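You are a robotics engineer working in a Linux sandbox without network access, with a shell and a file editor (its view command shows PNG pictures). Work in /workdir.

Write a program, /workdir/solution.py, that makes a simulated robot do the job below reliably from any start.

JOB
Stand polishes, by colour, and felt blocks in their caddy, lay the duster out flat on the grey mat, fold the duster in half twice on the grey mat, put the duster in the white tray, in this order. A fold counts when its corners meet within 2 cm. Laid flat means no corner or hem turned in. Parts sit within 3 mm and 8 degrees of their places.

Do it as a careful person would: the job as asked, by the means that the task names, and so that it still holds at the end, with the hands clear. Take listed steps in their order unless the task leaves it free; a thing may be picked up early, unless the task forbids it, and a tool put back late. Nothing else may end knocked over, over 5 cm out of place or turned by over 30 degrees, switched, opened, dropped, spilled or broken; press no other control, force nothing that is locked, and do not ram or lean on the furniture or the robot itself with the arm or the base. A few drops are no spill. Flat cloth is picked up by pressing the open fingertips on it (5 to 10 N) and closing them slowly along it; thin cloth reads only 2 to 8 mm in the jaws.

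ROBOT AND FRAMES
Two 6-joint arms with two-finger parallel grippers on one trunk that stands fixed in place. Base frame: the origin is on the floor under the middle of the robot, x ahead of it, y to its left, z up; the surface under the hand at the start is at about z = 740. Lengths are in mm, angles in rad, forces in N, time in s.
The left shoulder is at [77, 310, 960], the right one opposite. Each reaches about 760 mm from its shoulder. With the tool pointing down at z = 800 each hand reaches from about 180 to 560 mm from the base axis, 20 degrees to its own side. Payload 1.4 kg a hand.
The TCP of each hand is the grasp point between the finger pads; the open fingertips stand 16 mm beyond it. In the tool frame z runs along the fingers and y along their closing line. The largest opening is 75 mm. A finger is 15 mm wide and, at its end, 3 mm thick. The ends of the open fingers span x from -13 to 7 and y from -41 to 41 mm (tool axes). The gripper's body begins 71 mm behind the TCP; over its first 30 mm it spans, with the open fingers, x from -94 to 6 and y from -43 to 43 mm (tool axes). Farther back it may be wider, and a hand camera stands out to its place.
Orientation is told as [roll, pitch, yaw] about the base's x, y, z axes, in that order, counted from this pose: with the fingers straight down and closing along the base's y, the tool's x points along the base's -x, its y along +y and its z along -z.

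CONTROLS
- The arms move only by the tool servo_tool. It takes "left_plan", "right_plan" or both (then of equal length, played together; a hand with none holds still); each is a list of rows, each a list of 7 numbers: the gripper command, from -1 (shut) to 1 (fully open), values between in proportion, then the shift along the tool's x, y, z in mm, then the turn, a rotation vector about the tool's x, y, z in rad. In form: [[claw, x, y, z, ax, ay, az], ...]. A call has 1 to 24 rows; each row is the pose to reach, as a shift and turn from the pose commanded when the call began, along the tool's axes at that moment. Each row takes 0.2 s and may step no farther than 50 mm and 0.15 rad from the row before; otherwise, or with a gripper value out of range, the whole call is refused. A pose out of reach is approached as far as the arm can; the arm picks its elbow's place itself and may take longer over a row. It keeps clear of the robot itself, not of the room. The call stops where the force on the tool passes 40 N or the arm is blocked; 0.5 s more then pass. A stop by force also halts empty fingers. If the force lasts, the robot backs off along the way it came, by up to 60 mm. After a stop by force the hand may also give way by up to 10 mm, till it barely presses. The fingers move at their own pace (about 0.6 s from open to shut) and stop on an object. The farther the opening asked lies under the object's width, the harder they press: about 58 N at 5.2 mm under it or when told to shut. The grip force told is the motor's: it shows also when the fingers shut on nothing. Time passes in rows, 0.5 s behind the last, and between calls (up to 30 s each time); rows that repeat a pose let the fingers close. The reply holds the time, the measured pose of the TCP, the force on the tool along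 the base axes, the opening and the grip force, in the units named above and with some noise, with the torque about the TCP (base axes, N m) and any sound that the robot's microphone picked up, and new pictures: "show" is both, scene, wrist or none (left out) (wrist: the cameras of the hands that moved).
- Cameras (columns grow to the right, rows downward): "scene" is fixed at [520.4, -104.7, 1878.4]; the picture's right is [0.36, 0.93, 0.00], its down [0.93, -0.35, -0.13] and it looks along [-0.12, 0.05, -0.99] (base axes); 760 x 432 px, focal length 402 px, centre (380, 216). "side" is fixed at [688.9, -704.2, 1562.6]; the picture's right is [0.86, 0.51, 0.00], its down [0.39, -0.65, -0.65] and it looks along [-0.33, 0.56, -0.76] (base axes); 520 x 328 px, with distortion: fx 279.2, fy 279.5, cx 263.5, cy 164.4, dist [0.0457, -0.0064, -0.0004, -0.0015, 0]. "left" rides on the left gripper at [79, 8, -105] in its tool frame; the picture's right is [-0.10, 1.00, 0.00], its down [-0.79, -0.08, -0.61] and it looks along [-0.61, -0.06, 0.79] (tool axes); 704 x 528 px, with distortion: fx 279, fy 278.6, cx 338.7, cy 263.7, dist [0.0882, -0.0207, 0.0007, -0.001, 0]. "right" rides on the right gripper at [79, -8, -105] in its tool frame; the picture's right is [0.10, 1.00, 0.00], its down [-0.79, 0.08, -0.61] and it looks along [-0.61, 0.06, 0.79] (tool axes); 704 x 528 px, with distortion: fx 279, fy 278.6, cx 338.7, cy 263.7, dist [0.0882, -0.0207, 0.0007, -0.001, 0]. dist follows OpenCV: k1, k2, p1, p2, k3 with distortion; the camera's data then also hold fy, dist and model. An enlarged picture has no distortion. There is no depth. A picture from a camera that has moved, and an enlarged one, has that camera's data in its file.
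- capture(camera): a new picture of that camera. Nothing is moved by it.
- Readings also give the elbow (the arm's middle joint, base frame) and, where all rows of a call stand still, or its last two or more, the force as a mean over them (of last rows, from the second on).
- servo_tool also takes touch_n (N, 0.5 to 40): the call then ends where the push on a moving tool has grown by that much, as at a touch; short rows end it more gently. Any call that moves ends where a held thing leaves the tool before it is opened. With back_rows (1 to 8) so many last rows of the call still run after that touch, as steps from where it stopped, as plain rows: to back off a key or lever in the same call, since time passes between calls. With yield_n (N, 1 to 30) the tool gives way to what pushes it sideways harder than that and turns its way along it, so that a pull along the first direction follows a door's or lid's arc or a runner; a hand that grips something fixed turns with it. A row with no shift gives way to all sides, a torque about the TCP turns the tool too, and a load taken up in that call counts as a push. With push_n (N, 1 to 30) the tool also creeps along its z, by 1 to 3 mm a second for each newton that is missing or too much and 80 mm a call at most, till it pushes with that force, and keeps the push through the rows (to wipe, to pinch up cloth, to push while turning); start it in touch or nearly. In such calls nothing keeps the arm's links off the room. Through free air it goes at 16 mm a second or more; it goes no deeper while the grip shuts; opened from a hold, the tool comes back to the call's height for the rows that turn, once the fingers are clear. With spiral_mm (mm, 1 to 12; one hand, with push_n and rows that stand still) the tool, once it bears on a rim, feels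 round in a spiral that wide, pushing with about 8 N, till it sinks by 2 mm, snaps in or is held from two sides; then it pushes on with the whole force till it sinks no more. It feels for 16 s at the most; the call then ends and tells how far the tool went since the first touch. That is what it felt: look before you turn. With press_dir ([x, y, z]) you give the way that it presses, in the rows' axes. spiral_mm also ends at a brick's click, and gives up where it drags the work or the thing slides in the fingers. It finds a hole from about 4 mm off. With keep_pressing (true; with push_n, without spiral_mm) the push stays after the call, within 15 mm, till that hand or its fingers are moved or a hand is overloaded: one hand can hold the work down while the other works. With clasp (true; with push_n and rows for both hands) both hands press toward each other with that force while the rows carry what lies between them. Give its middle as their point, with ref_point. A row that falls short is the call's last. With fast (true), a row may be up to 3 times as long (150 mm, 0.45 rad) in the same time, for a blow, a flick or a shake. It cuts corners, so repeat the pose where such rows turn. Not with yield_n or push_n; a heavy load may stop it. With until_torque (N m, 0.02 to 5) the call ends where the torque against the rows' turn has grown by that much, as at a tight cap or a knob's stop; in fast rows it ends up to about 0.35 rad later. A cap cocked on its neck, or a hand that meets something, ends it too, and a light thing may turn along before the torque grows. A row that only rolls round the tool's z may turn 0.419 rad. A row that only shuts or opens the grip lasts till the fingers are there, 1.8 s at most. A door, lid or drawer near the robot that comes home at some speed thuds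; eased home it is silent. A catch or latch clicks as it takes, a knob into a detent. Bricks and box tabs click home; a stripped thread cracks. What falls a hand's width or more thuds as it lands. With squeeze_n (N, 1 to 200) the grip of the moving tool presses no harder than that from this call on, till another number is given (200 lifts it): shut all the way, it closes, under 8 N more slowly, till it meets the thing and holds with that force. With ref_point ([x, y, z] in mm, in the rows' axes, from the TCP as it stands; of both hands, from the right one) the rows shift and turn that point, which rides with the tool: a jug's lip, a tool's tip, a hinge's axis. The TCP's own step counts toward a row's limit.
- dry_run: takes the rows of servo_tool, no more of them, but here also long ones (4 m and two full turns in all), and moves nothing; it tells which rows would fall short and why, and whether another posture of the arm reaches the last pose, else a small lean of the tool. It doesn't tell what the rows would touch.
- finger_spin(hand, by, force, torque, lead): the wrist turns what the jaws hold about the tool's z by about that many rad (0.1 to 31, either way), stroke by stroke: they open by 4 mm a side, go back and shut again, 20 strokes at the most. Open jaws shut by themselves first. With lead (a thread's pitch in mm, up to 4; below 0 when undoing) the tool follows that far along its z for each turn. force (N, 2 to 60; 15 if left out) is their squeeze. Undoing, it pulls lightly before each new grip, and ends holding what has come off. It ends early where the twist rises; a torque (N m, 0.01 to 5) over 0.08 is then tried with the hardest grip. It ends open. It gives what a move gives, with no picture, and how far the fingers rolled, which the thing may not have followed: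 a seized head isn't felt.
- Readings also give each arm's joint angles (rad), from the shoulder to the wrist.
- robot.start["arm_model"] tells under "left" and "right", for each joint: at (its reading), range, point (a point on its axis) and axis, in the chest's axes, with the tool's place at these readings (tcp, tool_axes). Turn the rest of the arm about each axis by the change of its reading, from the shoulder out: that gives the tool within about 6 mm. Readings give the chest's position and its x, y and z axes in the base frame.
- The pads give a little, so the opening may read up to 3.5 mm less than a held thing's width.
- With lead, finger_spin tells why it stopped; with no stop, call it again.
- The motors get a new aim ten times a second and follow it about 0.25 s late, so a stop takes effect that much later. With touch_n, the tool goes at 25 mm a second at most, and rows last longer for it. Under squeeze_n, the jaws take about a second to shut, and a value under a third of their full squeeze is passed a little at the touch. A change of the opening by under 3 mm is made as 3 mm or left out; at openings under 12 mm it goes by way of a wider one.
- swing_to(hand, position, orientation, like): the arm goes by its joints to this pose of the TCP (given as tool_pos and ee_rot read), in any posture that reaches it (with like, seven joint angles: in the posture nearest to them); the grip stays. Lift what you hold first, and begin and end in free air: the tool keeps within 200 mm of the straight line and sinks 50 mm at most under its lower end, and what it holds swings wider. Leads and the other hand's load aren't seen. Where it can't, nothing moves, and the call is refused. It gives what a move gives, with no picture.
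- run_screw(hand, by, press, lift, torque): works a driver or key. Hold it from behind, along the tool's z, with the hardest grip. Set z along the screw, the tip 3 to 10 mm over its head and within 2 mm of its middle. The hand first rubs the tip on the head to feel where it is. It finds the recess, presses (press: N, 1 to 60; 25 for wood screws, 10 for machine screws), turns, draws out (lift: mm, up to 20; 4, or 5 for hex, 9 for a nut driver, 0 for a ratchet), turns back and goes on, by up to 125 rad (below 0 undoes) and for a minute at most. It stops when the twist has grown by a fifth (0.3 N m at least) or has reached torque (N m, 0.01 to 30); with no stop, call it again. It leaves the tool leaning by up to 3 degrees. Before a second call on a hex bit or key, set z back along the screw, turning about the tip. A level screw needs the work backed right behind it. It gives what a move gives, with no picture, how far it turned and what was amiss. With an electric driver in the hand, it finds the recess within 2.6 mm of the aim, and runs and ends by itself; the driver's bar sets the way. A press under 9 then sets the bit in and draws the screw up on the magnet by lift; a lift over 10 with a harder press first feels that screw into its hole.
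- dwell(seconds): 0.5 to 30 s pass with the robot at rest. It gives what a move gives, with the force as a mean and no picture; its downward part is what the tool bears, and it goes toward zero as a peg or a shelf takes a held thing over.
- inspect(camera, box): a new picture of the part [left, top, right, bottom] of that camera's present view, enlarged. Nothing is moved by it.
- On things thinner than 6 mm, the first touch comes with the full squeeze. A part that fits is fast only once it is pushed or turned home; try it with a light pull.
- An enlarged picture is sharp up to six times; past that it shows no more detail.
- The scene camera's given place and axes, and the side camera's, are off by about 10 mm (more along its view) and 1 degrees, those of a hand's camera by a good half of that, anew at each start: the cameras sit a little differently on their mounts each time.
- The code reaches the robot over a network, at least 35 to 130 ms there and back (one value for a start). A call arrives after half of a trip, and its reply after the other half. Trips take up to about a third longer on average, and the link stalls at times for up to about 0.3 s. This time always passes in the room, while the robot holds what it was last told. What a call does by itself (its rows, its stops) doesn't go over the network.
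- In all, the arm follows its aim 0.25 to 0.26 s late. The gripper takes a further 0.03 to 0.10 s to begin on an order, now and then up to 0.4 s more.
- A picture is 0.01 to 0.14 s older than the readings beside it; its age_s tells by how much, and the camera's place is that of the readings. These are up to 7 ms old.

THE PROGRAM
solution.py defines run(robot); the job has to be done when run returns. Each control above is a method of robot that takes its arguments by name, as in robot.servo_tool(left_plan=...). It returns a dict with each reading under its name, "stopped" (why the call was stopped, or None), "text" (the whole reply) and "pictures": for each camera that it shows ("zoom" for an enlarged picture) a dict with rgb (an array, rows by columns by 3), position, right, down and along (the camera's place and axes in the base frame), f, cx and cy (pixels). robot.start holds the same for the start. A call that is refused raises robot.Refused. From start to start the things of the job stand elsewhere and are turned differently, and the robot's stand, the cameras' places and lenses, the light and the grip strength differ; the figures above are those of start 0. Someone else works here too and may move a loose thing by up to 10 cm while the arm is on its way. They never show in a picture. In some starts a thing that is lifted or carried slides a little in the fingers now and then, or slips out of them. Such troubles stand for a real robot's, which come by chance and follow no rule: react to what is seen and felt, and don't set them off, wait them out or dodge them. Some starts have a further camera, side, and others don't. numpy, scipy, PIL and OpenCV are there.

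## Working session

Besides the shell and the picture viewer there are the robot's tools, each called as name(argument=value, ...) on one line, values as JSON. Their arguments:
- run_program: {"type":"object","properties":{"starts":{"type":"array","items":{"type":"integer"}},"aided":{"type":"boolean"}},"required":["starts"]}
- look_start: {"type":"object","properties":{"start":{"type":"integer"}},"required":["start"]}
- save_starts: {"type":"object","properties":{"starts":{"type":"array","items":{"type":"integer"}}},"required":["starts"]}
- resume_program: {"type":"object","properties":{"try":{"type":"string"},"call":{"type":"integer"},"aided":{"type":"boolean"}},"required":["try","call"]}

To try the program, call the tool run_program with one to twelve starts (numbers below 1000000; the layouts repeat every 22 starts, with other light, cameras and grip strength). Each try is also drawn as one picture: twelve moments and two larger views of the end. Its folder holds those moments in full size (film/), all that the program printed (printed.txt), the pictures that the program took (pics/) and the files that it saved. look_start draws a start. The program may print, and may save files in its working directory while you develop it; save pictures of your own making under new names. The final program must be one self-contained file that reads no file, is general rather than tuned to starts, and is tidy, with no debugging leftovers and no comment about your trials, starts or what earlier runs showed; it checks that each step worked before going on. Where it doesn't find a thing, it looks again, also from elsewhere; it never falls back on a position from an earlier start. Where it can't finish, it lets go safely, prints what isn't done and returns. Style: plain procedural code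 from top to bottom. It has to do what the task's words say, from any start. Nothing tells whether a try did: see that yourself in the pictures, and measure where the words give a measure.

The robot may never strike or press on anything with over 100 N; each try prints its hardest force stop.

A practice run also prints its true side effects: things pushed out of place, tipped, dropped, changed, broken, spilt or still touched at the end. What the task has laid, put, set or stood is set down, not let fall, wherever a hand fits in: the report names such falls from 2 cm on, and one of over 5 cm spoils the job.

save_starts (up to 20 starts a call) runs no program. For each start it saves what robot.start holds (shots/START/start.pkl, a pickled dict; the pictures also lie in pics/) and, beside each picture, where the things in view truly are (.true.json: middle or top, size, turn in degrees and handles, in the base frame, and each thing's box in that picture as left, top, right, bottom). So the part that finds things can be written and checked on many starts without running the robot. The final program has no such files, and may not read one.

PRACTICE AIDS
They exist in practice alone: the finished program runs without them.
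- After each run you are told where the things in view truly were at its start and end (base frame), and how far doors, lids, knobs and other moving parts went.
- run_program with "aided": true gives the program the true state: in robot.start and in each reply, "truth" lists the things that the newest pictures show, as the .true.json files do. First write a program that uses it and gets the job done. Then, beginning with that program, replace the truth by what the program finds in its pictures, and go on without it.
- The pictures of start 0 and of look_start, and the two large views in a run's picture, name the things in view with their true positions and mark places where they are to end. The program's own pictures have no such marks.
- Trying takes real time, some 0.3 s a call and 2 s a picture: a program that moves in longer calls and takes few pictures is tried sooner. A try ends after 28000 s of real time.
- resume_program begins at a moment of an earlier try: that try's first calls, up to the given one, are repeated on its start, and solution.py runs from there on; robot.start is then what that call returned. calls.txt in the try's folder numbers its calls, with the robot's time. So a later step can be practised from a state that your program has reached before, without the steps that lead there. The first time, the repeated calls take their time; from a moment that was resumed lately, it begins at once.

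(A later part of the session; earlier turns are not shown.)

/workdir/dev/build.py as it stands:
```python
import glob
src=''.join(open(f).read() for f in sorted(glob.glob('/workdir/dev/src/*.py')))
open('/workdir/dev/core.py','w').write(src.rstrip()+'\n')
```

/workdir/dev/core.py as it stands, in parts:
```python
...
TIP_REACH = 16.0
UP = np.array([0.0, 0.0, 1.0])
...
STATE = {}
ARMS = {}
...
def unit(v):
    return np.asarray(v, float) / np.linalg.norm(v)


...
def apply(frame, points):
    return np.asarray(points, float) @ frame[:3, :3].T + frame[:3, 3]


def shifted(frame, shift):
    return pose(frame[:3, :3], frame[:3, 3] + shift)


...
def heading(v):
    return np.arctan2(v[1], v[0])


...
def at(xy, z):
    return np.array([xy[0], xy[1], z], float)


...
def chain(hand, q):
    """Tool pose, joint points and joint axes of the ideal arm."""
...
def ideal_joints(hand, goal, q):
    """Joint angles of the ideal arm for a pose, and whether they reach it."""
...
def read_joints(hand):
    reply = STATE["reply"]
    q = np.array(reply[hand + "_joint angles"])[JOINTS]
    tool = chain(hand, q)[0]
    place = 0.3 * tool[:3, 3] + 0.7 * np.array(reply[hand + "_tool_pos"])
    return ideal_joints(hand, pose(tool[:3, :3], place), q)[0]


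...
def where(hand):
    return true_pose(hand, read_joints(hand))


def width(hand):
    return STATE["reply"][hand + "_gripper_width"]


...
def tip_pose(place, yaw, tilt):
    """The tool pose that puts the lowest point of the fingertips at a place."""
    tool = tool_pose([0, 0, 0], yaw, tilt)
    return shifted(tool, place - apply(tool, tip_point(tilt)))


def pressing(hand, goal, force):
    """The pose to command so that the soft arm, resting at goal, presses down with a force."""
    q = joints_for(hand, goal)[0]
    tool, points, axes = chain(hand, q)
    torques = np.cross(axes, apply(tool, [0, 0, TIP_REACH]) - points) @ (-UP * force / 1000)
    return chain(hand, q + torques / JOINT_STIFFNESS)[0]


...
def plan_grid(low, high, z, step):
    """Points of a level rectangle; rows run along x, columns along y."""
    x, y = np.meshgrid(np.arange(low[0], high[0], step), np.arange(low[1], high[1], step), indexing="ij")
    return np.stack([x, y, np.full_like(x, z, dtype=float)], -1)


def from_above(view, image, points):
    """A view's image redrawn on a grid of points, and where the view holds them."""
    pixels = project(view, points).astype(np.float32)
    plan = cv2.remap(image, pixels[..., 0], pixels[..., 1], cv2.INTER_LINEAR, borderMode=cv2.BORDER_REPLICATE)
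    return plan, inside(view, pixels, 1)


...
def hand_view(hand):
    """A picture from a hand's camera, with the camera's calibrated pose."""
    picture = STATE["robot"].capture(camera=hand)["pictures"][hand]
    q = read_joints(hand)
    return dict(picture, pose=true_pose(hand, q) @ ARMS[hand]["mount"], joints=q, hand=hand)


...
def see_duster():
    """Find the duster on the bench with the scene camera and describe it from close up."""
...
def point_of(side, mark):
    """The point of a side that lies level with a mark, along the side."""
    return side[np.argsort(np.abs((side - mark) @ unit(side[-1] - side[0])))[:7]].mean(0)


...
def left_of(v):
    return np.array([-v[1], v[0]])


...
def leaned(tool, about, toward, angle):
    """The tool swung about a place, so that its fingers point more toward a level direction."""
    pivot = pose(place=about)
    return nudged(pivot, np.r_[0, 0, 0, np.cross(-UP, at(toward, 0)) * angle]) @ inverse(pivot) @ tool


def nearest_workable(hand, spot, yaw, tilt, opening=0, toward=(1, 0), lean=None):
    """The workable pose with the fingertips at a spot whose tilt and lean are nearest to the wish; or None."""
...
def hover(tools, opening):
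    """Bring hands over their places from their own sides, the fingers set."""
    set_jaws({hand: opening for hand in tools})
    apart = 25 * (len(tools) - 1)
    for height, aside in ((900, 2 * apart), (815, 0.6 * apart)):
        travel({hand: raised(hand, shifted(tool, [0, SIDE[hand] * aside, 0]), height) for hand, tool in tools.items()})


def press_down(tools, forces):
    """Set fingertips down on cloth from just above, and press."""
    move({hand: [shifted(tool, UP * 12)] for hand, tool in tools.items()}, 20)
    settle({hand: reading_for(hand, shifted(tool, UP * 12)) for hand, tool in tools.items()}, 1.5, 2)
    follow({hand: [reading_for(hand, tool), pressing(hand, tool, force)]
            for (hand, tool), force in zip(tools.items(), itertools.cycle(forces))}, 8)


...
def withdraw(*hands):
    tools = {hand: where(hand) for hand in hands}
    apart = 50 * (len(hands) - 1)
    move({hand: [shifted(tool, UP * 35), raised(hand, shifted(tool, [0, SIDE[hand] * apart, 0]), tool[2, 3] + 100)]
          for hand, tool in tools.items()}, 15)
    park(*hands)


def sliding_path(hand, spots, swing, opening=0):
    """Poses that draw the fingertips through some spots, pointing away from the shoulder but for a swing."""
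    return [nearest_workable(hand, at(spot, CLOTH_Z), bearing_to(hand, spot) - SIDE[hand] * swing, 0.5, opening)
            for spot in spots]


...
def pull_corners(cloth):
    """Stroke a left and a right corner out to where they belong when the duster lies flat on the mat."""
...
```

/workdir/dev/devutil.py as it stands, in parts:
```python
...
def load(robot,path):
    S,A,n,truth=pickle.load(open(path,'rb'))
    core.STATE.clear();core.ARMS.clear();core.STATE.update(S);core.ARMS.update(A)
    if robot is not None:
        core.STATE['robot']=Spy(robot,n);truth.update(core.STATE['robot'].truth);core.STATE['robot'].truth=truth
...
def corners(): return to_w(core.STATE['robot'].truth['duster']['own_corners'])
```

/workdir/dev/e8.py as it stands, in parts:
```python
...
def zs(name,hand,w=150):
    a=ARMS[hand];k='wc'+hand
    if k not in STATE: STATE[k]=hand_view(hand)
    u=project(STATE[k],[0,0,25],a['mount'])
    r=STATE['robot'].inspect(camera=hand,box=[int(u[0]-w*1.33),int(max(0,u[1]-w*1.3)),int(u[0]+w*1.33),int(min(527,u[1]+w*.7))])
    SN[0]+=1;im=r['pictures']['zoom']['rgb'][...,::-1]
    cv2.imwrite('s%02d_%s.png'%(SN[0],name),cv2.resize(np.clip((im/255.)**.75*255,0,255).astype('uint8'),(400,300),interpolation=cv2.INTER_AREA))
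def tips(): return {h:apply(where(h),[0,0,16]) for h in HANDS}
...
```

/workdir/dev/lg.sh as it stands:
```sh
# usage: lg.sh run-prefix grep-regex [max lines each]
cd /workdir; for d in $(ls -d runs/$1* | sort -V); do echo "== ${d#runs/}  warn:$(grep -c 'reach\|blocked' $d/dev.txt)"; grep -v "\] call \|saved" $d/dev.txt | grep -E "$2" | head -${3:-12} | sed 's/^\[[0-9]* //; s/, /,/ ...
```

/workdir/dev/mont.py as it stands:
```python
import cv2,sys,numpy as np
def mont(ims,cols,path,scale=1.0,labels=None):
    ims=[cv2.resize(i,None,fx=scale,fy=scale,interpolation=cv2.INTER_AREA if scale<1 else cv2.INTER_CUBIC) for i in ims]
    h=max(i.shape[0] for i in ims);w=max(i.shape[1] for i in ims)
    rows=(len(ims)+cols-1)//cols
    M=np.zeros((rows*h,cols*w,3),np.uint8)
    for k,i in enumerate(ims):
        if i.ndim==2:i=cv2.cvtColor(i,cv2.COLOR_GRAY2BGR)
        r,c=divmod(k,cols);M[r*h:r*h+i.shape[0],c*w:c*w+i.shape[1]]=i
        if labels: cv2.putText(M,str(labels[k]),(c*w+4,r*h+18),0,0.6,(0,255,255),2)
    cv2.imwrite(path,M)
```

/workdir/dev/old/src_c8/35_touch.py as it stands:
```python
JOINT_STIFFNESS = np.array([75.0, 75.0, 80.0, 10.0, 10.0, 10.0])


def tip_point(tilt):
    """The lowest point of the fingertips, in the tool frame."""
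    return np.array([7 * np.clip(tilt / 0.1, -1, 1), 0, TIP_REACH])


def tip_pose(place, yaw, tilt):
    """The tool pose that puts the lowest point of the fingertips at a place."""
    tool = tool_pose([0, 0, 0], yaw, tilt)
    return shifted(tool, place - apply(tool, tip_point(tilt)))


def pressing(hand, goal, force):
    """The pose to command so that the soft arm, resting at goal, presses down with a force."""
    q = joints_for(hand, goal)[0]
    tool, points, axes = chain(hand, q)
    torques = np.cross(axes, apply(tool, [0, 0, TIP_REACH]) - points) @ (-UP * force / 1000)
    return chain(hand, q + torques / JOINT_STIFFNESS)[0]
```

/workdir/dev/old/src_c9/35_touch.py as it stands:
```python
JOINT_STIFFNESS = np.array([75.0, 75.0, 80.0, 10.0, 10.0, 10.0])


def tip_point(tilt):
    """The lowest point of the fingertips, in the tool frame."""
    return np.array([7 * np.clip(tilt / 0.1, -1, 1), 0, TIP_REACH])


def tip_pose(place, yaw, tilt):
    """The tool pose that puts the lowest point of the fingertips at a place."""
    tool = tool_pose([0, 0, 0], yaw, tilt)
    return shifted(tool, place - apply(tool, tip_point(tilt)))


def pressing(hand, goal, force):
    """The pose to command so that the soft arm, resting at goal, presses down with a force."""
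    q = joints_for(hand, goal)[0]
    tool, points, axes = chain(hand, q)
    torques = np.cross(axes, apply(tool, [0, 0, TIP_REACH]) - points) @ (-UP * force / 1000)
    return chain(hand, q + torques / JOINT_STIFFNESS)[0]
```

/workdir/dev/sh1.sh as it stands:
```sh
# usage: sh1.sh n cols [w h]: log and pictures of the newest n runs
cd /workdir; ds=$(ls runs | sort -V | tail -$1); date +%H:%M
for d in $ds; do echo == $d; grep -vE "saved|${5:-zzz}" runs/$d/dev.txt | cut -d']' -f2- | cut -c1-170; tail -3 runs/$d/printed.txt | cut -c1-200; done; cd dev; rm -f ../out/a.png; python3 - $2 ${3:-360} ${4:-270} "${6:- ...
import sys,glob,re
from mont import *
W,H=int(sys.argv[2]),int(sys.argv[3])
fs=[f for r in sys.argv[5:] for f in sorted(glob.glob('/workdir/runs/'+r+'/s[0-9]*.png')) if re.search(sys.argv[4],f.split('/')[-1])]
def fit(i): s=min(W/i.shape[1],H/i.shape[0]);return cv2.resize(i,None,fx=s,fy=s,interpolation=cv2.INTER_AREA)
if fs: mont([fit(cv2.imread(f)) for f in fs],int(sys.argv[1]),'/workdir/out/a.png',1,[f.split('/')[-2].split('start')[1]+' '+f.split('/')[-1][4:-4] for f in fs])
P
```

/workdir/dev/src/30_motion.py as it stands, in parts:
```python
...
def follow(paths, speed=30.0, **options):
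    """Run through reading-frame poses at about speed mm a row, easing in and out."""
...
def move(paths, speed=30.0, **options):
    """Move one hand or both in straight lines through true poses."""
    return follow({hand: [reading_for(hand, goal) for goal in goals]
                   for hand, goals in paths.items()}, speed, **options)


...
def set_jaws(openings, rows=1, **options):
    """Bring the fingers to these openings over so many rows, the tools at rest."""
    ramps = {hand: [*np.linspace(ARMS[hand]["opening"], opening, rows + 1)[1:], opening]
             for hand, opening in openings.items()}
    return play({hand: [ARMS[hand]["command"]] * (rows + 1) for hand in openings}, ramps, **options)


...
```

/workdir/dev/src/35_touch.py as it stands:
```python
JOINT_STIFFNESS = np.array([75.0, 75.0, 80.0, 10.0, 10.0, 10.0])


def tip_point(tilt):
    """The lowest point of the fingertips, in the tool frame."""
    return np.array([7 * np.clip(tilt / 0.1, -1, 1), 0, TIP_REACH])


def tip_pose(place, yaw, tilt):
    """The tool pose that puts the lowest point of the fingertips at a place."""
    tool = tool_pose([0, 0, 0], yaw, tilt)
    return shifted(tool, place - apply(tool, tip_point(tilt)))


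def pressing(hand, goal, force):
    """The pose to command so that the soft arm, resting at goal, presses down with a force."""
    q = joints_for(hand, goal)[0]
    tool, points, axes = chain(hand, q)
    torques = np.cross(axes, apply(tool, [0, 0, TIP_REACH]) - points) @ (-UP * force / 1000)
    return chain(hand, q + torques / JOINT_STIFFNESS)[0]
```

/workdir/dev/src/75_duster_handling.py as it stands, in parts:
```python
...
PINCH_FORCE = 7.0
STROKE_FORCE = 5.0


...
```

View /workdir/out/a.png

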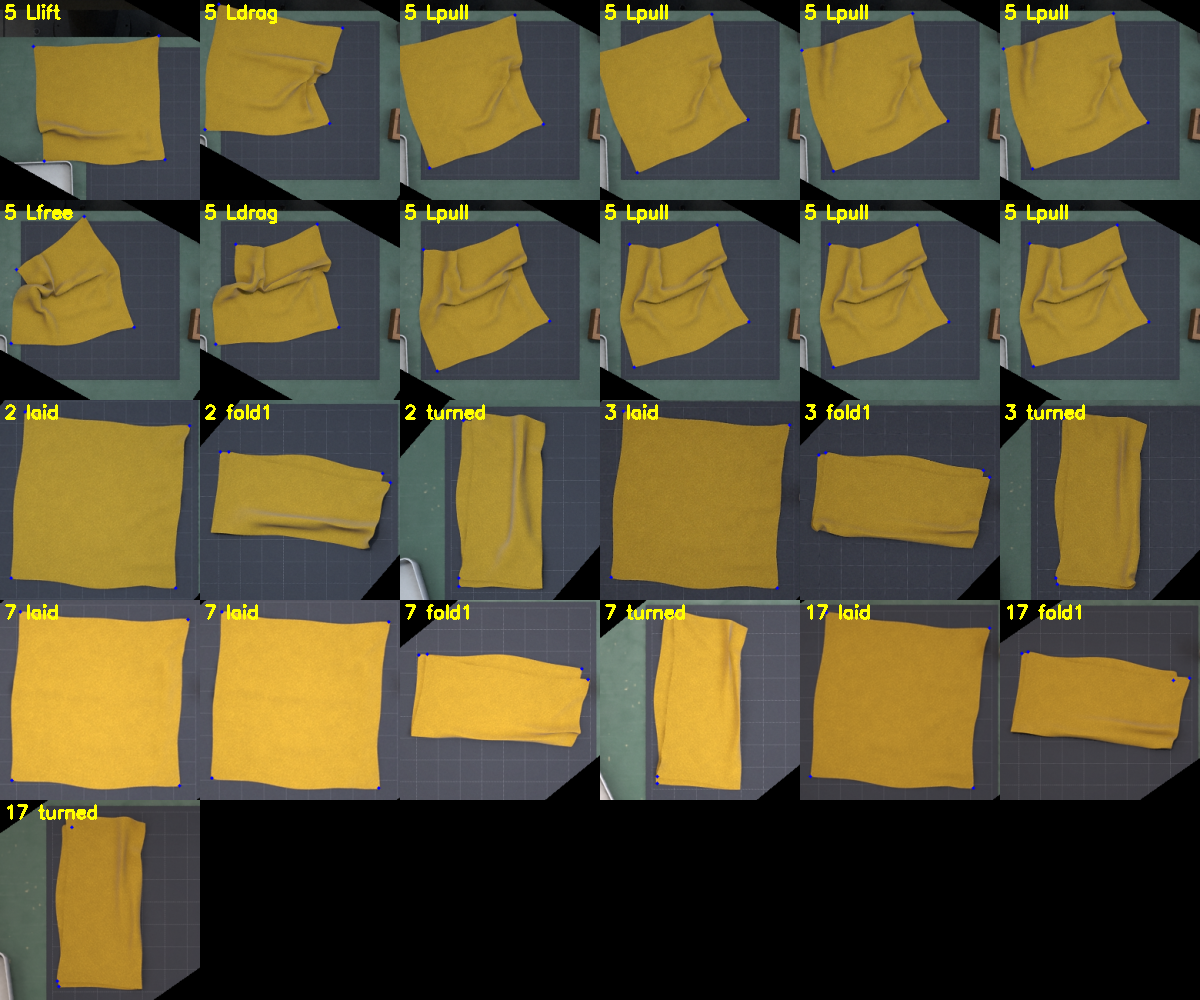

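```bash
cd /workdir/dev; for f in src/*.py; do b=$(basename $f); [ $b = 85_tray.py ] && continue; diff old/src_c9/$b $f | cut -c1-170; done; cd ../runs; for r in 071 084; do echo $r; for d in ${r}_start*; do echo -n "${d#*start}: "; grep '\] W' $d/dev.txt | python3 -c "
import sys,re
print(' '.join(''.join(h+('+' if float(w)>1 else '0') for h,w in re.findall(r\"\('(\w)', ([\d.]+)\",l)) for l in sys.stdin))"; done; done
```

```text
29c29,30
<             astray = np.linalg.norm(gap(read_pose(hand), frames[last]) * [1, 1, 1, 120, 120, 120]) > 60
---
>             lag = np.linalg.norm(gap(read_pose(hand), frames[last]) * [1, 1, 1, 120, 120, 120])
>             astray = lag > 60 and frames[last][2, 3] > BENCH_Z
18c18
<     leans = [0.0] if lean is None else np.arange(-0.6, 0.76, 0.1)
---
>     leans = [0.0] if lean is None else np.arange(-0.6, 1.45, 0.1)
91c91
< def stroke(paths):
---
> def stroke(paths, opening=0, force=STROKE_FORCE):
94,96c94,96
<     hover(firsts, 0)
<     press_down(firsts, [STROKE_FORCE])
<     follow({hand: [pressing(hand, tool, STROKE_FORCE) for tool in path[1:]] for hand, path in paths.items()}, 10)
---
>     hover(firsts, opening)
>     press_down(firsts, [force])
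>     follow({hand: [pressing(hand, tool, force) for tool in path[1:]] for hand, path in paths.items()}, 10)
86c86
< TUNE = dict(r1=5, l1=-1, r2=5, l2=12, ci=7, oi=10, op=44, fc=10, end=-125)
---
> TUNE = dict(gap=115, ti=0, tf=9, sf=1, deep=24, tl=1.3, r1=2, l1=2, r2=5, l2=12, ci=7, oi=10, op=44, fc=10, end=-125)
071
0: l+r+ l+ r+l+ l+r+ r+
10: l+ r+l+ l+r+ r+
12: l+r0 l+r+ l+ r+l+ l+r+ r0 r0
17: l+r+ l+ r+l+ l+r+ r+
20: l+r+ l+ r+l+ l+r+ r+
4: l+ r+l+ l+r+ r0 r+
7: l+r+ l+ r+l+ l+r+ r+
9: l+r+ l+ r+l+ l+r+ r+
084
0: l+r+ l0 l+ r+l+
1: l+r0 l+r0 l+ r0l+ r0l+ r0l+
10: l+ r+l+
12: l+r+ l+ r+l+
17: l+r+ l+ r+l+
2: l+r0 l+r0 l+r+ l0 l+ r+l+
21: l+r+ l+ r+l+
3: l+r0 l+r0 l+r+ l+ r+l+
4: l+ r+l+
5: l+r+ l+ r+ l+ r0 l+
7: l+r0 l+r0 l+r+ l+ r+l0 r+l+
9: l+r0 l+r0 l+r+ l+ r+l+
```

```bash
cd /workdir/dev; grep "saved laid" ../runs/084_start1/dev.txt; cat >> e9.py <<'E'
def pinchlab(h,variants,side=0,op=36):
    d=see_duster();s=d['sides'][side];inw=left_of(unit(s[-1]-s[0]))
    for n,(lean,force,frac,pics) in enumerate(variants):
        spot=at(point_of(s,s[0]*(1-frac)+s[-1]*frac)+inw*11,CLOTH_Z);T=leaned(tip_pose(spot,heading(inw),.35),spot,left_of(inw),lean)
        if n==0: hover({h:T},op)
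        press_down({h:T},[force]);W=where(h);e=gap(T,W);F=STATE['reply'][h+'_force']
        if pics: zs('p%d'%n,h,70)
        set_jaws({h:0},8);w=width(h);e2=gap(T,where(h))
        if pics: zs('s%d'%n,h,70)
        move({h:[shifted(T,UP*15)]},10);log(lean,force,frac,'off',I(e[:3]),'roll',round(float(np.degrees(W[2,1]-T[2,1])),1),'F',F[2],'off2',I(e2[:3]),'W',w,width(h))
        follow({h:[pressing(h,T,4)]},8);set_jaws({h:op},5);move({h:[shifted(T,UP*25)]},15)
E
cat > ../solution.py <<'E'
import sys,os; sys.path.insert(0,'/workdir/dev')
from e9 import *
@guarded
def run(robot):
    load(robot,'/workdir/runs/084_start1/laid.pkl');LIMIT[0]=800
    pinchlab('right',[(0,7,.5,1),(.05,7,.35,1),(-.05,7,.65,1),(0,11,.5,1),(0,4,.35,0),(.025,7,.65,0),(-.025,7,.5,0)])
E
```

```text
[128 233] saved laid
[158 296] saved laid
[188 376] saved laid
```

resume_program(try="084_start1", call=188, aided=true)

```text
start 1: the program ran to its end; ended at 538 s after 75 calls; force stops 0; side effects: none; picture: runs/085_start1/film.png
truly, at the start (base frame, mm): polish caddy middle [568.0, 323.0, 757.0], turned -109.0 degrees; coarse polish middle [425.0, 316.0, 786.0], turned 13.0 degrees; medium polish middle [385.0, 208.0, 786.0], turned 0.0 degrees; fine polish middle [366.0, 272.0, 786.0], turned -140.0 degrees; felt block middle [437.0, 439.0, 772.0], turned -112.0 degrees; felt block middle [294.0, 265.0, 772.0], turned 75.0 degrees; duster middle [391.0, -354.0, 740.0], its own corners [[244.0, -189.0, 735.0], [239.0, -490.0, 716.0], [530.0, -512.0, 741.0], [546.0, -211.0, 745.0]], 100% lying open; grey mat top [475.0, -30.0, 742.0], turned -90.0 degrees; white tray top [661.0, -379.0, 744.0], turned -86.0 degrees; tray middle [661.0, -379.0, 752.0],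 turned -86.0 degrees
truly, at the end (base frame, mm): polish caddy middle [568.0, 323.0, 757.0], turned -109.0 degrees; coarse polish middle [425.0, 316.0, 786.0], turned 13.0 degrees; medium polish middle [385.0, 208.0, 786.0], turned 0.0 degrees; fine polish middle [366.0, 272.0, 786.0], turned -140.0 degrees; felt block middle [437.0, 439.0, 772.0], turned -112.0 degrees; felt block middle [294.0, 265.0, 772.0], turned 75.0 degrees; duster middle [440.0, -65.0, 745.0], its own corners [[334.0, 118.0, 745.0], [299.0, -180.0, 743.0], [495.0, -244.0, 742.0], [618.0, 26.0, 744.0]], 87% lying open; grey mat top [475.0, -30.0, 742.0], turned -90.0 degrees; white tray top [661.0, -379.0, 744.0], turned -86.0 degrees; tray middle [661.0, -379.0, 752.0], turned -86.0 degrees
```

```bash
cd /workdir/dev; sh sh1.sh 1 4 300 225
```

```text
10:23
== 085_start1
 0 7 0.5 off [0, 0, 1] roll -2.4 F 10.8 off2 [-2, 0, 0] W 7.5 1.8
 0.05 7 0.35 off [1, 1, 0] roll -3.0 F 12.3 off2 [1, 1, 0] W 3.6 2.1
 -0.05 7 0.65 off [0, 0, 2] roll -2.7 F 8.7 off2 [-3, -1, 0] W 2.1 2.1
 0 11 0.5 off [-1, 1, 0] roll -2.4 F 15.1 off2 [-4, 0, -1] W 2.4 2.4
 0 4 0.35 off [1, 1, 2] roll -2.7 F 10.9 off2 [2, 1, 1] W 2.4 2.4
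 0.025 7 0.65 off [-1, 0, 1] roll -2.6 F 10.1 off2 [-3, 0, 0] W 1.8 1.8
 -0.025 7 0.5 off [-1, -1, 1] roll -2.1 F 10.5 off2 [-2, 0, 0] W 1.8 1.8
```

View /workdir/out/a.png

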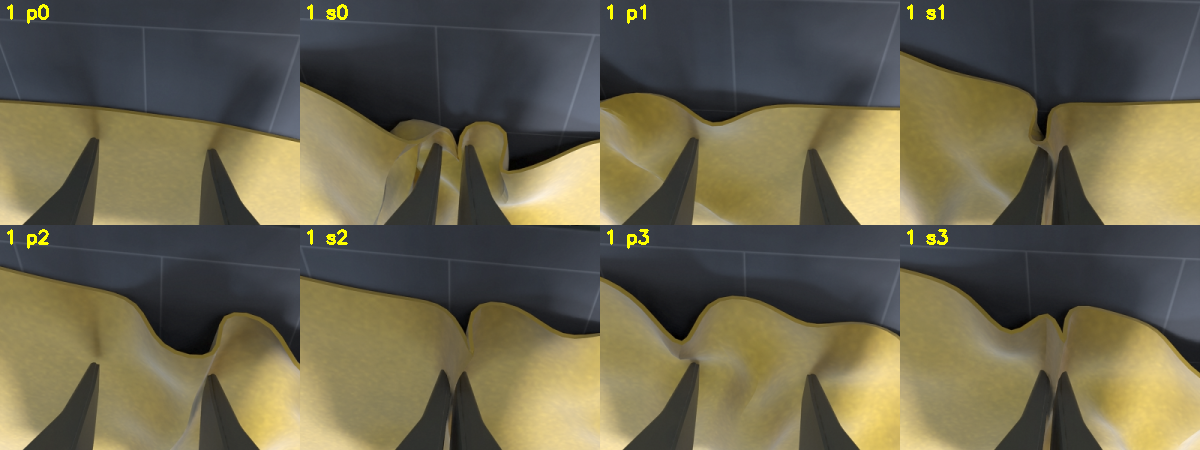

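```bash
cd /workdir/dev; head -14 ../runs/084_start5/dev.txt | cut -c1-130| sed 's/, /,/g'; cat > ../solution.py <<'E'
import sys,os; sys.path.insert(0,'/workdir/dev')
from e9 import *
@guarded
def run(robot):
    load(robot,'/workdir/runs/084_start5/lay4.pkl');LIMIT[0]=800
    m=STATE['mat'][:2,3]
    def stroke(paths,opening=0,force=5):
        firsts={h:p[0] for h,p in paths.items()};hover(firsts,0);press_down(firsts,[force])
        for k in range(3):
            if k: follow({h:[pressing(h,p[k],force)] for h,p in paths.items()},10)
            log(k,[(h[0],I(apply(p[k],[7,0,16])-at(m,742)),I(where(h)[:3,3]-p[k][:3,3]),STATE['reply'][h+'_force'][2]) for h,p in paths.items()],I(tb()[:,:2]-m))
            zs('l%d'%k,'left',150)
        move({h:[p[-1]] for h,p in paths.items()},8);withdraw(*paths)
    core.stroke=stroke
    d=see_duster();pic('a',d,240,m);pull_corners(d);d=see_duster();pic('b',d,240,m)
E
```

```text
[60 94] saved cal
[62 94] L [] A 0.985 [302,299,302,301] [2,2,1,2] [-73,-329] 1.0
[71 118] W [('l',1.1,[-1,3],0.4),('r',1.6,[-1,-3],0.52)]
[78 134] L ['lift'] A 0.917 [274,289,296,300] [1,2,2,3] [-63,-157] 0.96
[78 134] saved lay1
[87 162] W [('l',2.0,[-1,1],0.4)]
[95 178] L ['drag'] A 0.874 [304,295,231,303] [3,1,4,1] [-70,-64] 0.92
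[95 178] saved lay2
[108 202] L ['pull'] A 0.913 [299,290,269,301] [1,1,4,1] [-28,-72] 0.96
[108 202] saved lay3
[121 227] L ['pull'] A 0.916 [299,292,267,300] [1,1,3,1] [-24,-68] 0.97
[121 227] saved lay4
[134 251] L ['pull'] A 0.897 [296,296,269,278] [5,1,4,1] [-27,-64] 0.95
[134 251] saved lay5
```

resume_program(try="084_start5", call=121, aided=true)

```text
start 5: the program ran to its end; ended at 254 s after 23 calls; force stops 0; side effects: none; picture: runs/086_start5/film.png
truly, at the start (base frame, mm): polish caddy middle [496.0, 501.0, 757.0], turned -97.0 degrees; coarse polish middle [398.0, 559.0, 786.0], turned 70.0 degrees; medium polish middle [373.0, 433.0, 786.0], turned 101.0 degrees; fine polish middle [336.0, 500.0, 786.0], turned -142.0 degrees; felt block middle [281.0, 608.0, 772.0], turned -58.0 degrees; felt block middle [265.0, 412.0, 772.0], turned -84.0 degrees; duster middle [357.0, -162.0, 741.0], its own corners [[203.0, -3.0, 741.0], [199.0, -304.0, 741.0], [503.0, -314.0, 741.0], [506.0, -14.0, 744.0]], 100% lying open; grey mat top [425.0, 170.0, 742.0], turned -90.0 degrees; white tray top [615.0, -155.0, 744.0], turned -88.0 degrees; tray middle [615.0, -155.0, 752.0], turned -88.0 degrees
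truly, at the end (base frame, mm): polish caddy middle [496.0, 501.0, 757.0], turned -97.0 degrees; coarse polish middle [398.0, 559.0, 786.0], turned 70.0 degrees; medium polish middle [373.0, 433.0, 786.0], turned 101.0 degrees; fine polish middle [336.0, 500.0, 786.0], turned -142.0 degrees; felt block middle [281.0, 608.0, 772.0], turned -58.0 degrees; felt block middle [265.0, 412.0, 772.0], turned -84.0 degrees; duster middle [405.0, 100.0, 744.0], its own corners [[218.0, 199.0, 743.0], [309.0, -76.0, 741.0], [594.0, 10.0, 743.0], [474.0, 283.0, 744.0]], 95% lying open; grey mat top [425.0, 170.0, 742.0], turned -90.0 degrees; white tray top [615.0, -155.0, 744.0], turned -88.0 degrees
```

```bash
cd /workdir/dev; sh sh1.sh 1 5 280 240; cat ../runs/086*/dev.txt | cut -c130-260
```

```text
10:30
== 086_start5
 0 [('r', [-98, -236, 1], [-4, -4, -3], 4.5), ('l', [38, 90, 1], [-3, 1, 1], 6.9)] [[-207, 27], [-109, -259], [174, -152], [46, 114]]
 1 [('r', [-111, -192, 1], [-1, -10, -3], 5.4), ('l', [86, 113, 1], [-31, -17, 1], 12.5)] [[-207, 27], [-116, -223], [171, -158], [64, 114]]
 2 [('r', [-125, -147, 1], [10, -42, -2], 10.7), ('l', [135, 137, 1], [-72, -37, 0], 17.5)] [[-207, 29], [-115, -214], [167, -160], [69, 114]]
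], [46, 114]]
1, -158], [64, 114]]
167, -160], [69, 114]]
```

View /workdir/out/a.png

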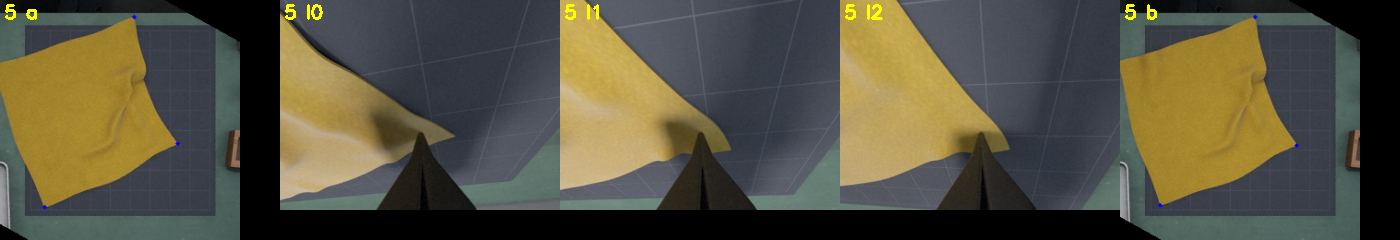

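```bash
cd /workdir/dev; python3 - <<'E'
p='src/35_touch.py';s=open(p).read()
s=s.replace('''def pressing(hand, goal, force):
    """The pose to command so that the soft arm, resting at goal, presses down with a force."""''','''def pressing(hand, goal, force, rub=(0, 0)):
    """The pose to command so that the soft arm at goal presses down with a force, and sideways by a share of it."""''')
s=s.replace("@ (-UP * force / 1000)","@ (at(rub, -1) * force / 1000)")
open(p,'w').write(s)
E
python3 build.py; cat > ../solution.py <<'E'
import sys,os; sys.path.insert(0,'/workdir/dev')
from e9 import *
def force_est(h):
    q=read_joints(h);qc=ideal_joints(h,ARMS[h]['command'],q)[0];tool,points,axes=chain(h,q)
    J=np.cross(axes,apply(tool,[0,0,16])-points)/1000;return np.linalg.lstsq(J,(qc-q)*JOINT_STIFFNESS,rcond=None)[0]
@guarded
def run(robot):
    load(robot,'/workdir/runs/084_start5/lay4.pkl');LIMIT[0]=800
    m=STATE['mat'][:2,3];h='left';p=m+[0,-10]
    for n,(F,mu) in enumerate([(5,0),(5,.6),(3,.6),(5,1.0)]):
        for k,dv in enumerate([(60,0),(0,60),(-60,0),(0,-60)]):
            path=sliding_path(h,[p,p+dv],0)
            if n==k==0: hover({h:path[0]},0)
            if k==0: press_down({h:path[0]},[F])
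            c=tb()[:,:2].mean(0);t0=where(h)[:2,3]
            follow({h:[pressing(h,T,F,mu*unit(np.array(dv,float))) for T in path]},10)
            log(F,mu,dv,'lag',I(where(h)[:3,3]-path[1][:3,3]),'F',I(STATE['reply'][h+'_force']),'est',I(force_est(h)),'tip',I(where(h)[:2,3]-t0),'cloth',I(tb()[:,:2].mean(0)-c));p=p+dv
        move({h:[shifted(where(h),UP*25)]},10)
E
```

```text
(no output)
```

resume_program(try="084_start5", call=121, aided=true)

```text
start 5: the program ran to its end; ended at 305 s after 69 calls; force stops 0; side effects: none; picture: runs/087_start5/film.png
truly, at the start (base frame, mm): polish caddy middle [496.0, 501.0, 757.0], turned -97.0 degrees; coarse polish middle [398.0, 559.0, 786.0], turned 70.0 degrees; medium polish middle [373.0, 433.0, 786.0], turned 101.0 degrees; fine polish middle [336.0, 500.0, 786.0], turned -142.0 degrees; felt block middle [281.0, 608.0, 772.0], turned -58.0 degrees; felt block middle [265.0, 412.0, 772.0], turned -84.0 degrees; duster middle [357.0, -162.0, 741.0], its own corners [[203.0, -3.0, 741.0], [199.0, -304.0, 741.0], [503.0, -314.0, 741.0], [506.0, -14.0, 744.0]], 100% lying open; grey mat top [425.0, 170.0, 742.0], turned -90.0 degrees; white tray top [615.0, -155.0, 744.0], turned -88.0 degrees; tray middle [615.0, -155.0, 752.0], turned -88.0 degrees
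truly, at the end (base frame, mm): polish caddy middle [496.0, 501.0, 757.0], turned -97.0 degrees; coarse polish middle [398.0, 559.0, 786.0], turned 70.0 degrees; medium polish middle [373.0, 433.0, 786.0], turned 101.0 degrees; fine polish middle [336.0, 500.0, 786.0], turned -142.0 degrees; felt block middle [281.0, 608.0, 772.0], turned -58.0 degrees; felt block middle [265.0, 412.0, 772.0], turned -84.0 degrees; duster middle [401.0, 149.0, 751.0], its own corners [[226.0, 132.0, 747.0], [497.0, -3.0, 743.0], [472.0, 273.0, 743.0], [343.0, 270.0, 744.0]], 55% lying open; grey mat top [425.0, 170.0, 742.0], turned -90.0 degrees; white tray top [615.0, -155.0, 744.0], turned -88.0 degrees; tray middle [615.0, -155.0, 752.0], turned -88.0 degrees
```

```bash
cd /workdir/dev; sh lg.sh 087 . 20
```

```text
== 087_start5  warn:0
240] 5 0 (60,0) lag [-33,1,0] F [-9,1,12] est [8,-1,-15] tip [29,0] cloth [6,0]
243] 5 0 (0,60) lag [-27,-22,1] F [-7,-4,11] est [5,4,-11] tip [7,36] cloth [12,24]
245] 5 0 (-60,0) lag [4,-5,0] F [2,0,3] est [-2,1,-3] tip [-29,18] cloth [-6,18]
248] 5 0 (0,-60) lag [1,8,0] F [-2,2,5] est [1,-2,-7] tip [-4,-48] cloth [3,-7]
256] 5 0.6 (60,0) lag [-21,3,1] F [-11,1,11] est [9,-1,-12] tip [40,2] cloth [16,-2]
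259] 5 0.6 (0,60) lag [-19,-7,1] F [-1,-5,11] est [4,4,-11] tip [2,50] cloth [11,37]
262] 5 0.6 (-60,0) lag [-2,-3,0] F [3,0,8] est [-3,0,-5] tip [-44,4] cloth [-20,9]
265] 5 0.6 (0,-60) lag [-1,-10,1] F [-2,2,4] est [0,-1,-5] tip [1,-67] cloth [-9,-16]
274] 3 0.6 (60,0) lag [-9,2,1] F [-9,2,6] est [4,0,-6] tip [53,1] cloth [28,-11]
277] 3 0.6 (0,60) lag [-7,-4,1] F [-1,-3,6] est [2,3,-6] tip [2,54] cloth [5,8]
280] 3 0.6 (-60,0) lag [0,0,1] F [6,1,3] est [-2,0,-3] tip [-53,4] cloth [-28,17]
283] 3 0.6 (0,-60) lag [0,-5,1] F [0,0,2] est [1,-2,-4] tip [0,-64] cloth [-5,-8]
292] 5 1.0 (60,0) lag [22,1,7] F [-5,2,1] est [2,0,-3] tip [83,-1] cloth [2,0]
296] 5 1.0 (0,60) lag [4,20,1] F [2,-1,6] est [-1,2,-5] tip [-18,80] cloth [8,32]
299] 5 1.0 (-60,0) lag [-7,3,0] F [4,0,9] est [-3,-1,-8] tip [-71,-17] cloth [-28,6]
303] 5 1.0 (0,-60) lag [-5,-21,1] F [0,0,0] est [2,-2,-5] tip [2,-84] cloth [-12,-46]
```

```bash
cd /workdir/dev; python3 - <<'E'
p='src/75_duster_handling.py';s=open(p).read()
s=s.replace("STROKE_FORCE = 5.0\n","STROKE_FORCE = 4.0\nCLOTH_FRICTION = 0.65\n")
s=s.replace('''    follow({hand: [pressing(hand, tool, force) for tool in path[1:]] for hand, path in paths.items()}, 10)
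''','''    tips = {hand: np.array([apply(tool, [0, 0, TIP_REACH])[:2] for tool in path]) for hand, path in paths.items()}
    follow({hand: [pressing(hand, tool, force, CLOTH_FRICTION * step / max(np.linalg.norm(step), 4))
                   for tool, step in zip(path, np.gradient(tips[hand], axis=0))] for hand, path in paths.items()}, 10)
    log_stroke(paths)
''')
open(p,'w').write(s)
E
python3 build.py; sed -n '/^def scene_view/,$p' src/40_camera.py | head -90; grep -n "^def " src/40_camera.py src/10_geometry.py | cut -d: -f3 | tr '\n' ' '
```

```text
def scene_view(low=None, high=None, top=MAT_Z):
    """A picture from the scene camera, enlarged to a rectangle of the bench if one is given."""
    if low is None:
        picture = STATE["robot"].capture(camera="scene")["pictures"]["scene"]
    else:
        whole = STATE["scene"]
        pixels = project(whole, list(itertools.product((low[0], high[0]), (low[1], high[1]), (BENCH_Z, top))))
        size = np.array(whole["rgb"].shape[1::-1])
        first = np.clip(np.floor(pixels.min(0)), 0, size - 24)
        last = np.clip(np.ceil(pixels.max(0)), first + 24, size)
        picture = STATE["robot"].inspect(camera="scene", box=[int(v) for v in (*first, *last)])["pictures"]["zoom"]
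    return dict(picture, pose=STATE["scene"]["pose"])


def hand_view(hand):
    """A picture from a hand's camera, with the camera's calibrated pose."""
    picture = STATE["robot"].capture(camera=hand)["pictures"][hand]
    q = read_joints(hand)
    return dict(picture, pose=true_pose(hand, q) @ ARMS[hand]["mount"], joints=q, hand=hand)


def clear_of_gripper(view, pixels):
    """Which pixels of a view lie in the picture and off the hand's own outline."""
    free = inside(view, pixels, 5)
    if "hand" in view:
        half = width(view["hand"]) / 2
        mask = np.zeros(view["rgb"].shape[:2], np.uint8)
        fingers = [[(x, s * (half + y), z) for x, y, z in FINGER_HULL] for s in (1, -1)]
        for hull in [*fingers, PALM_HULL]:
            outline = project(view, hull, ARMS[view["hand"]]["mount"])
            cv2.fillConvexPoly(mask, cv2.convexHull(np.round(outline).astype(np.int32)), 1)
        mask[int(project(view, PALM_HULL, ARMS[view["hand"]]["mount"])[:, 1].max()):] = 1
        free[free] = mask[pixels[free][:, 1].astype(int), pixels[free][:, 0].astype(int)] == 0
    return free


def find_edges(view, image, points, along, toward, reach, ridge=False):
    """Seek, across each piece of a projected line, the strongest rise (or ridge).

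    A rise counts in the direction toward. Returns the points that could be
    sought, the pixels found, the normals in the picture and the strengths.
    """
    pixels = project(view, points)
    keep = clear_of_gripper(view, pixels)
    points, pixels = points[keep], pixels[keep]
    tangent = project(view, points + along[keep]) - pixels
    tangent /= np.linalg.norm(tangent, axis=1, keepdims=True) + 1e-9
    normal = np.c_[-tangent[:, 1], tangent[:, 0]]
    normal *= np.sign((normal * (project(view, points + toward[keep]) - pixels)).sum(1))[:, None]
    offsets = np.arange(-reach - 2.5, reach + 2.6, 0.5)
    line = pixels[:, None] + offsets[None, :, None] * normal[:, None]
    profile = np.mean([sample(image, line + k * tangent[:, None]) for k in (-2.5, -1.2, 0, 1.2, 2.5)], axis=0)
    if ridge:
        before, after = profile[:, :-10], profile[:, 10:]
        response = profile[:, 5:-5] - 0.5 * np.maximum(before, after) - 0.25 * (before + after)
    else:
        response = profile[:, 8:-2] - profile[:, 2:-8]
    best = response[:, 1:-1].argmax(1) + 1
    a, b, c = (response[np.arange(len(best)), best + k] for k in (-1, 0, 1))
    offset = offsets[5:-5][best] + 0.25 * np.clip((a - c) / np.minimum(a - 2 * b + c, -1e-9), -1, 1)
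    return points, pixels + offset[:, None] * normal, normal, b


def robust_fit(residuals, start, prior, scale):
    """Gauss-Newton fit of a step vector; prior is its expected size about zero."""
    step = np.array(start, float)
    for _ in range(4):
        miss = residuals(step)
        nudges = np.diag(prior * 1e-3)
        jacobian = np.stack([(residuals(step + n) - miss) / n.sum() for n in nudges], 1)
        weights = 1 / (scale * (1 + (miss / scale) ** 2)) ** 2
        hessian = jacobian.T @ (jacobian * weights[:, None]) + np.diag(prior ** -2.0)
        step -= np.linalg.solve(hessian, jacobian.T @ (weights * miss) + step / prior ** 2)
    return step, residuals(step), hessian


def fit_camera(view, seek, stages, prior):
    """Refit a view's pose to lines of known place; gives the misses and the fit's firmness."""
    start, step = view["pose"], np.zeros(6)
    for reach, scale in stages:
        points, found, normals = seek(reach)
        step, miss, hessian = robust_fit(
            lambda s: ((project(view, points, nudged(start, s)) - found) * normals).sum(1), step, prior, scale)
        view["pose"] = nudged(start, step)
    return miss, hessian


def strong(findings):
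    """Join results of find_edges, each with its least strength."""
    kept = [[part[found[3] > least] for part in found[:3]] for found, least in findings]
def camera_pose(picture) def project(view, points, camera=None) def inside(view, pixels, margin=3) def sample(image, pixels) def log_colours(view, blur=0.7) def greenness(logs) def plan_grid(low, high, z, step) def from_above(view, image, points) def scene_view(low=None, high=None, top=MAT_Z) def hand_view(hand) def clear_of_gripper(view, pixels) def find_edges(view, image, points, along, toward, reach, ridge=False) def robust_fit(residuals, start, prior, scale) def fit_camera(view, seek, stages, prior) def strong(findings) def unit(v) def rot(vector) def rot_vector(matrix) def pose(matrix=np.eye(3), place=(0, 0, 0)) def inverse(frame) def apply(frame, points) def shifted(frame, shift) def nudged(frame, step) def gap(start, end) def blend(start, end, share) def wrapped(angle, period=2 * np.pi) def heading(v) def direction(angle) def at(xy, z) def flat_pose(xy, z, yaw) def tool_pose(place, yaw=0.0, tilt=0.0, roll=0.0) def yaw_of(tool) def squared_up(matrix) 
```

```bash
cd /workdir/dev; grep "saved laid" ../runs/084_start{7,2}/dev.txt; cat >> e9.py <<'E'
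def log_stroke(paths): REC.setdefault('lag',[]).append(max(np.linalg.norm(where(h)[:2,3]-p[-1][:2,3]) for h,p in paths.items()))
core.log_stroke=log_stroke
def wrec(name,h,**k):
    v=hand_view(h);REC[name+h[0]]=dict(view=v,tool=where(h),true=tb(),W=width(h),**k)
    return v
def rowlab(offs,op=36,tilt=.35,F=7,wide=56):
    d=see_duster();sides=d['sides'];across=unit(d['corners'][2:].mean(0)-d['corners'][:2].mean(0));tr=left_of(across)
    pair={'right':[1,2],'left':[0,3]}
    for n,o in enumerate(offs):
        e=tb()[:,:2];G={}
        for h,s in (('right',sides[0]),('left',sides[2])):
            inw=-SIDE[h]*across;G[h]=nearest_workable(h,at(point_of(s,e[pair[h]].mean(0)+o*tr)+9*inw,CLOTH_Z),heading(inw),tilt,op)
        if n==0: hover(G,op);log('vis-true',[round(float(((s[0]+s[-1])/2-e[pair[h]].mean(0))@tr),1) for h,s in (('right',sides[0]),('left',sides[2]))])
        else: set_jaws({h:op for h in G})
        press_down(G,[F]);e=tb()[:,:2];t0={h:apply(where(h),[7,0,16])[:2] for h in G};ro={h:np.degrees(where(h)[2,1]) for h in G}
        for h in G: wrec('p%d'%n,h)
        set_jaws({h:0 for h in G},8);w0={h:width(h) for h in G};move({h:[shifted(T,UP*15)] for h,T in G.items()},10)
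        for h in G: wrec('u%d'%n,h)
        e1=corners()[:,:2];t={h:apply(where(h),[7,0,16])[:2] for h in G}
        log(o,*[(h[0],'aim',I((t0[h]-e[pair[h]].mean(0))@tr),'roll',round(ro[h],1),'len',I(np.linalg.norm(e1[pair[h]]-t[h],axis=1)),w0[h],width(h)) for h in G])
        follow({h:[pressing(h,T,4)] for h,T in G.items()},8);set_jaws({h:wide for h in G},8);move({h:[shifted(T,UP*22)] for h,T in G.items()},12)
    pickle.dump(REC,open('rec.pkl','wb'));withdraw(*HANDS);pic('end',see_duster())
E
cat > ../solution.py <<'E'
import sys,os; sys.path.insert(0,'/workdir/dev')
from e9 import *
@guarded
def run(robot):
    load(robot,'/workdir/runs/084_start7/laid.pkl');LIMIT[0]=900
    rowlab([2,0,-4,4,9,0,-9,0])
E
```

```text
../runs/084_start7/dev.txt:[173 296] saved laid
../runs/084_start7/dev.txt:[218 379] saved laid
../runs/084_start2/dev.txt:[161 297] saved laid
```

resume_program(try="084_start7", call=218, aided=true)

```text
start 7: the program ran to its end; ended at 614 s after 171 calls; force stops 0; side effects: none; picture: runs/088_start7/film.png
truly, at the start (base frame, mm): polish caddy middle [581.0, 479.0, 757.0], turned -109.0 degrees; coarse polish middle [408.0, 454.0, 786.0], turned 50.0 degrees; medium polish middle [449.0, 345.0, 786.0], turned 28.0 degrees; fine polish middle [425.0, 568.0, 786.0], turned 168.0 degrees; felt block middle [321.0, 576.0, 772.0], turned 9.0 degrees; felt block middle [315.0, 399.0, 772.0], turned 22.0 degrees; duster middle [399.0, -238.0, 742.0], its own corners [[263.0, -64.0, 743.0], [237.0, -363.0, 718.0], [529.0, -403.0, 741.0], [562.0, -117.0, 741.0]], 100% lying open; grey mat top [475.0, 120.0, 742.0], turned -90.0 degrees; white tray top [671.0, -224.0, 744.0], turned -64.0 degrees
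truly, at the end (base frame, mm): polish caddy middle [581.0, 479.0, 757.0], turned -109.0 degrees; coarse polish middle [408.0, 454.0, 786.0], turned 50.0 degrees; medium polish middle [449.0, 345.0, 786.0], turned 28.0 degrees; fine polish middle [425.0, 568.0, 786.0], turned 168.0 degrees; felt block middle [321.0, 576.0, 772.0], turned 9.0 degrees; felt block middle [315.0, 399.0, 772.0], turned 22.0 degrees; duster middle [501.0, 120.0, 744.0], its own corners [[365.0, 283.0, 749.0], [354.0, -16.0, 743.0], [606.0, -42.0, 743.0], [659.0, 251.0, 744.0]], 95% lying open; grey mat top [475.0, 120.0, 742.0], turned -90.0 degrees; white tray top [671.0, -224.0, 744.0], turned -64.0 degrees
```

```bash
cd /workdir/dev; sh lg.sh 088 . 20; python3 - <<'E'
import pickle,glob
from mont import *
R=pickle.load(open(glob.glob('/workdir/runs/088*/rec.pkl')[0],'rb'))
ks=['p0l','u0l','u0r','p1l','u1l','u4l']
mont([cv2.resize(R[k]['view']['rgb'][:400,:,::-1],None,fx=.6,fy=.6,interpolation=cv2.INTER_AREA) for k in ks],3,'/workdir/out/a.png',1,ks)
E
```

```text
== 088_start7  warn:0
389] vis-true [1.0,-1.5]
404] 2 ('r','aim',2,'roll',np.float64(0.1),'len',[133,133],2.2,2.2) ('l','aim',2,'roll',np.float64(-0.3),'len',[133,128],2.0,2.0)
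424] 0 ('r','aim',-1,'roll',np.float64(-0.1),'len',[133,132],2.2,2.2) ('l','aim',1,'roll',np.float64(-0.4),'len',[130,131],2.2,2.2)
443] -4 ('r','aim',-3,'roll',np.float64(0.1),'len',[134,131],2.2,2.2) ('l','aim',-4,'roll',np.float64(-0.5),'len',[135,131],2.0,2.0)
481] 4 ('r','aim',3,'roll',np.float64(0.1),'len',[135,133],2.8,2.0) ('l','aim',5,'roll',np.float64(-0.3),'len',[133,127],2.8,2.5)
510] 9 ('r','aim',8,'roll',np.float64(-0.2),'len',[134,108],1.7,1.7) ('l','aim',10,'roll',np.float64(-0.3),'len',[119,148],2.2,2.2)
543] 0 ('r','aim',1,'roll',np.float64(-0.0),'len',[129,143],0.0,0.0) ('l','aim',1,'roll',np.float64(-0.3),'len',[131,133],2.2,2.2)
567] -9 ('r','aim',-6,'roll',np.float64(0.1),'len',[119,135],2.8,2.8) ('l','aim',-9,'roll',np.float64(-0.0),'len',[144,116],3.1,2.0)
592] 0 ('r','aim',3,'roll',np.float64(0.0),'len',[120,133],8.1,8.1) ('l','aim',0,'roll',np.float64(0.2),'len',[132,129],2.2,2.2)
```

View /workdir/out/a.png

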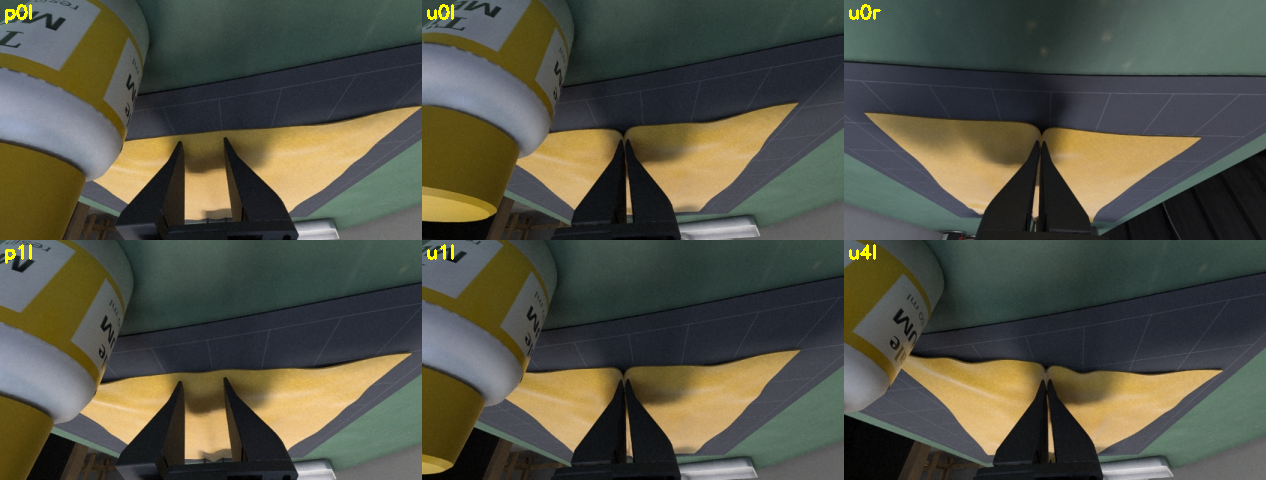

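```bash
cd /workdir/dev; python3 - <<'E'
import pickle,glob
from e9 import *
from mont import *
ims=[];ns=[]
for r in ('084_start2','084_start3','084_start7','084_start17','084_start10','084_start4','071_start7','084_start21'):
    R=pickle.load(open('/workdir/runs/%s/rec.pkl'%r,'rb'))['fold1'];c=R['c'];e=R['true'][:,:2]
    print(r,'left',I(np.linalg.norm(e[[0,3]]-c[2],axis=1)),'right',I(np.linalg.norm(e[[1,2]]-c[1],axis=1)),'crease',I(np.linalg.norm(c[1]-c[2])),'hems',I([np.linalg.norm(e[0]-e[1]),np.linalg.norm(e[2]-e[3])]),'z',I(R['true'][:,2]-742))
    m=c.mean(0);v=R['view'];im=from_above(v,v['rgb'],plan_grid(m-[95,170],m+[95,170],744,1.05))[0][...,::-1].astype(float)
    ims.append(np.clip((im-im.mean())*1.6+130,0,255).astype('uint8'));ns.append(r)
mont(ims,4,'/workdir/out/a.png',1,ns)
E
```

```text
084_start2 left [127, 139] right [150, 148] crease 286 hems [302, 302] z [1, 3, 1, 1]
084_start3 left [131, 140] right [141, 135] crease 287 hems [300, 299] z [1, 3, 1, 1]
084_start7 left [126, 143] right [151, 148] crease 293 hems [300, 300] z [7, 3, 1, 1]
084_start17 left [134, 125] right [150, 146] crease 294 hems [301, 283] z [2, 2, 1, 1]
084_start10 left [133, 131] right [149, 148] crease 294 hems [300, 302] z [2, 3, 1, 1]
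084_start4 left [140, 137] right [149, 148] crease 280 hems [301, 300] z [2, 3, 1, 1]
071_start7 left [148, 141] right [151, 150] crease 298 hems [301, 300] z [7, 2, 1, 1]
084_start21 left [147, 139] right [138, 136] crease 283 hems [300, 301] z [5, 2, 1, 1]
```

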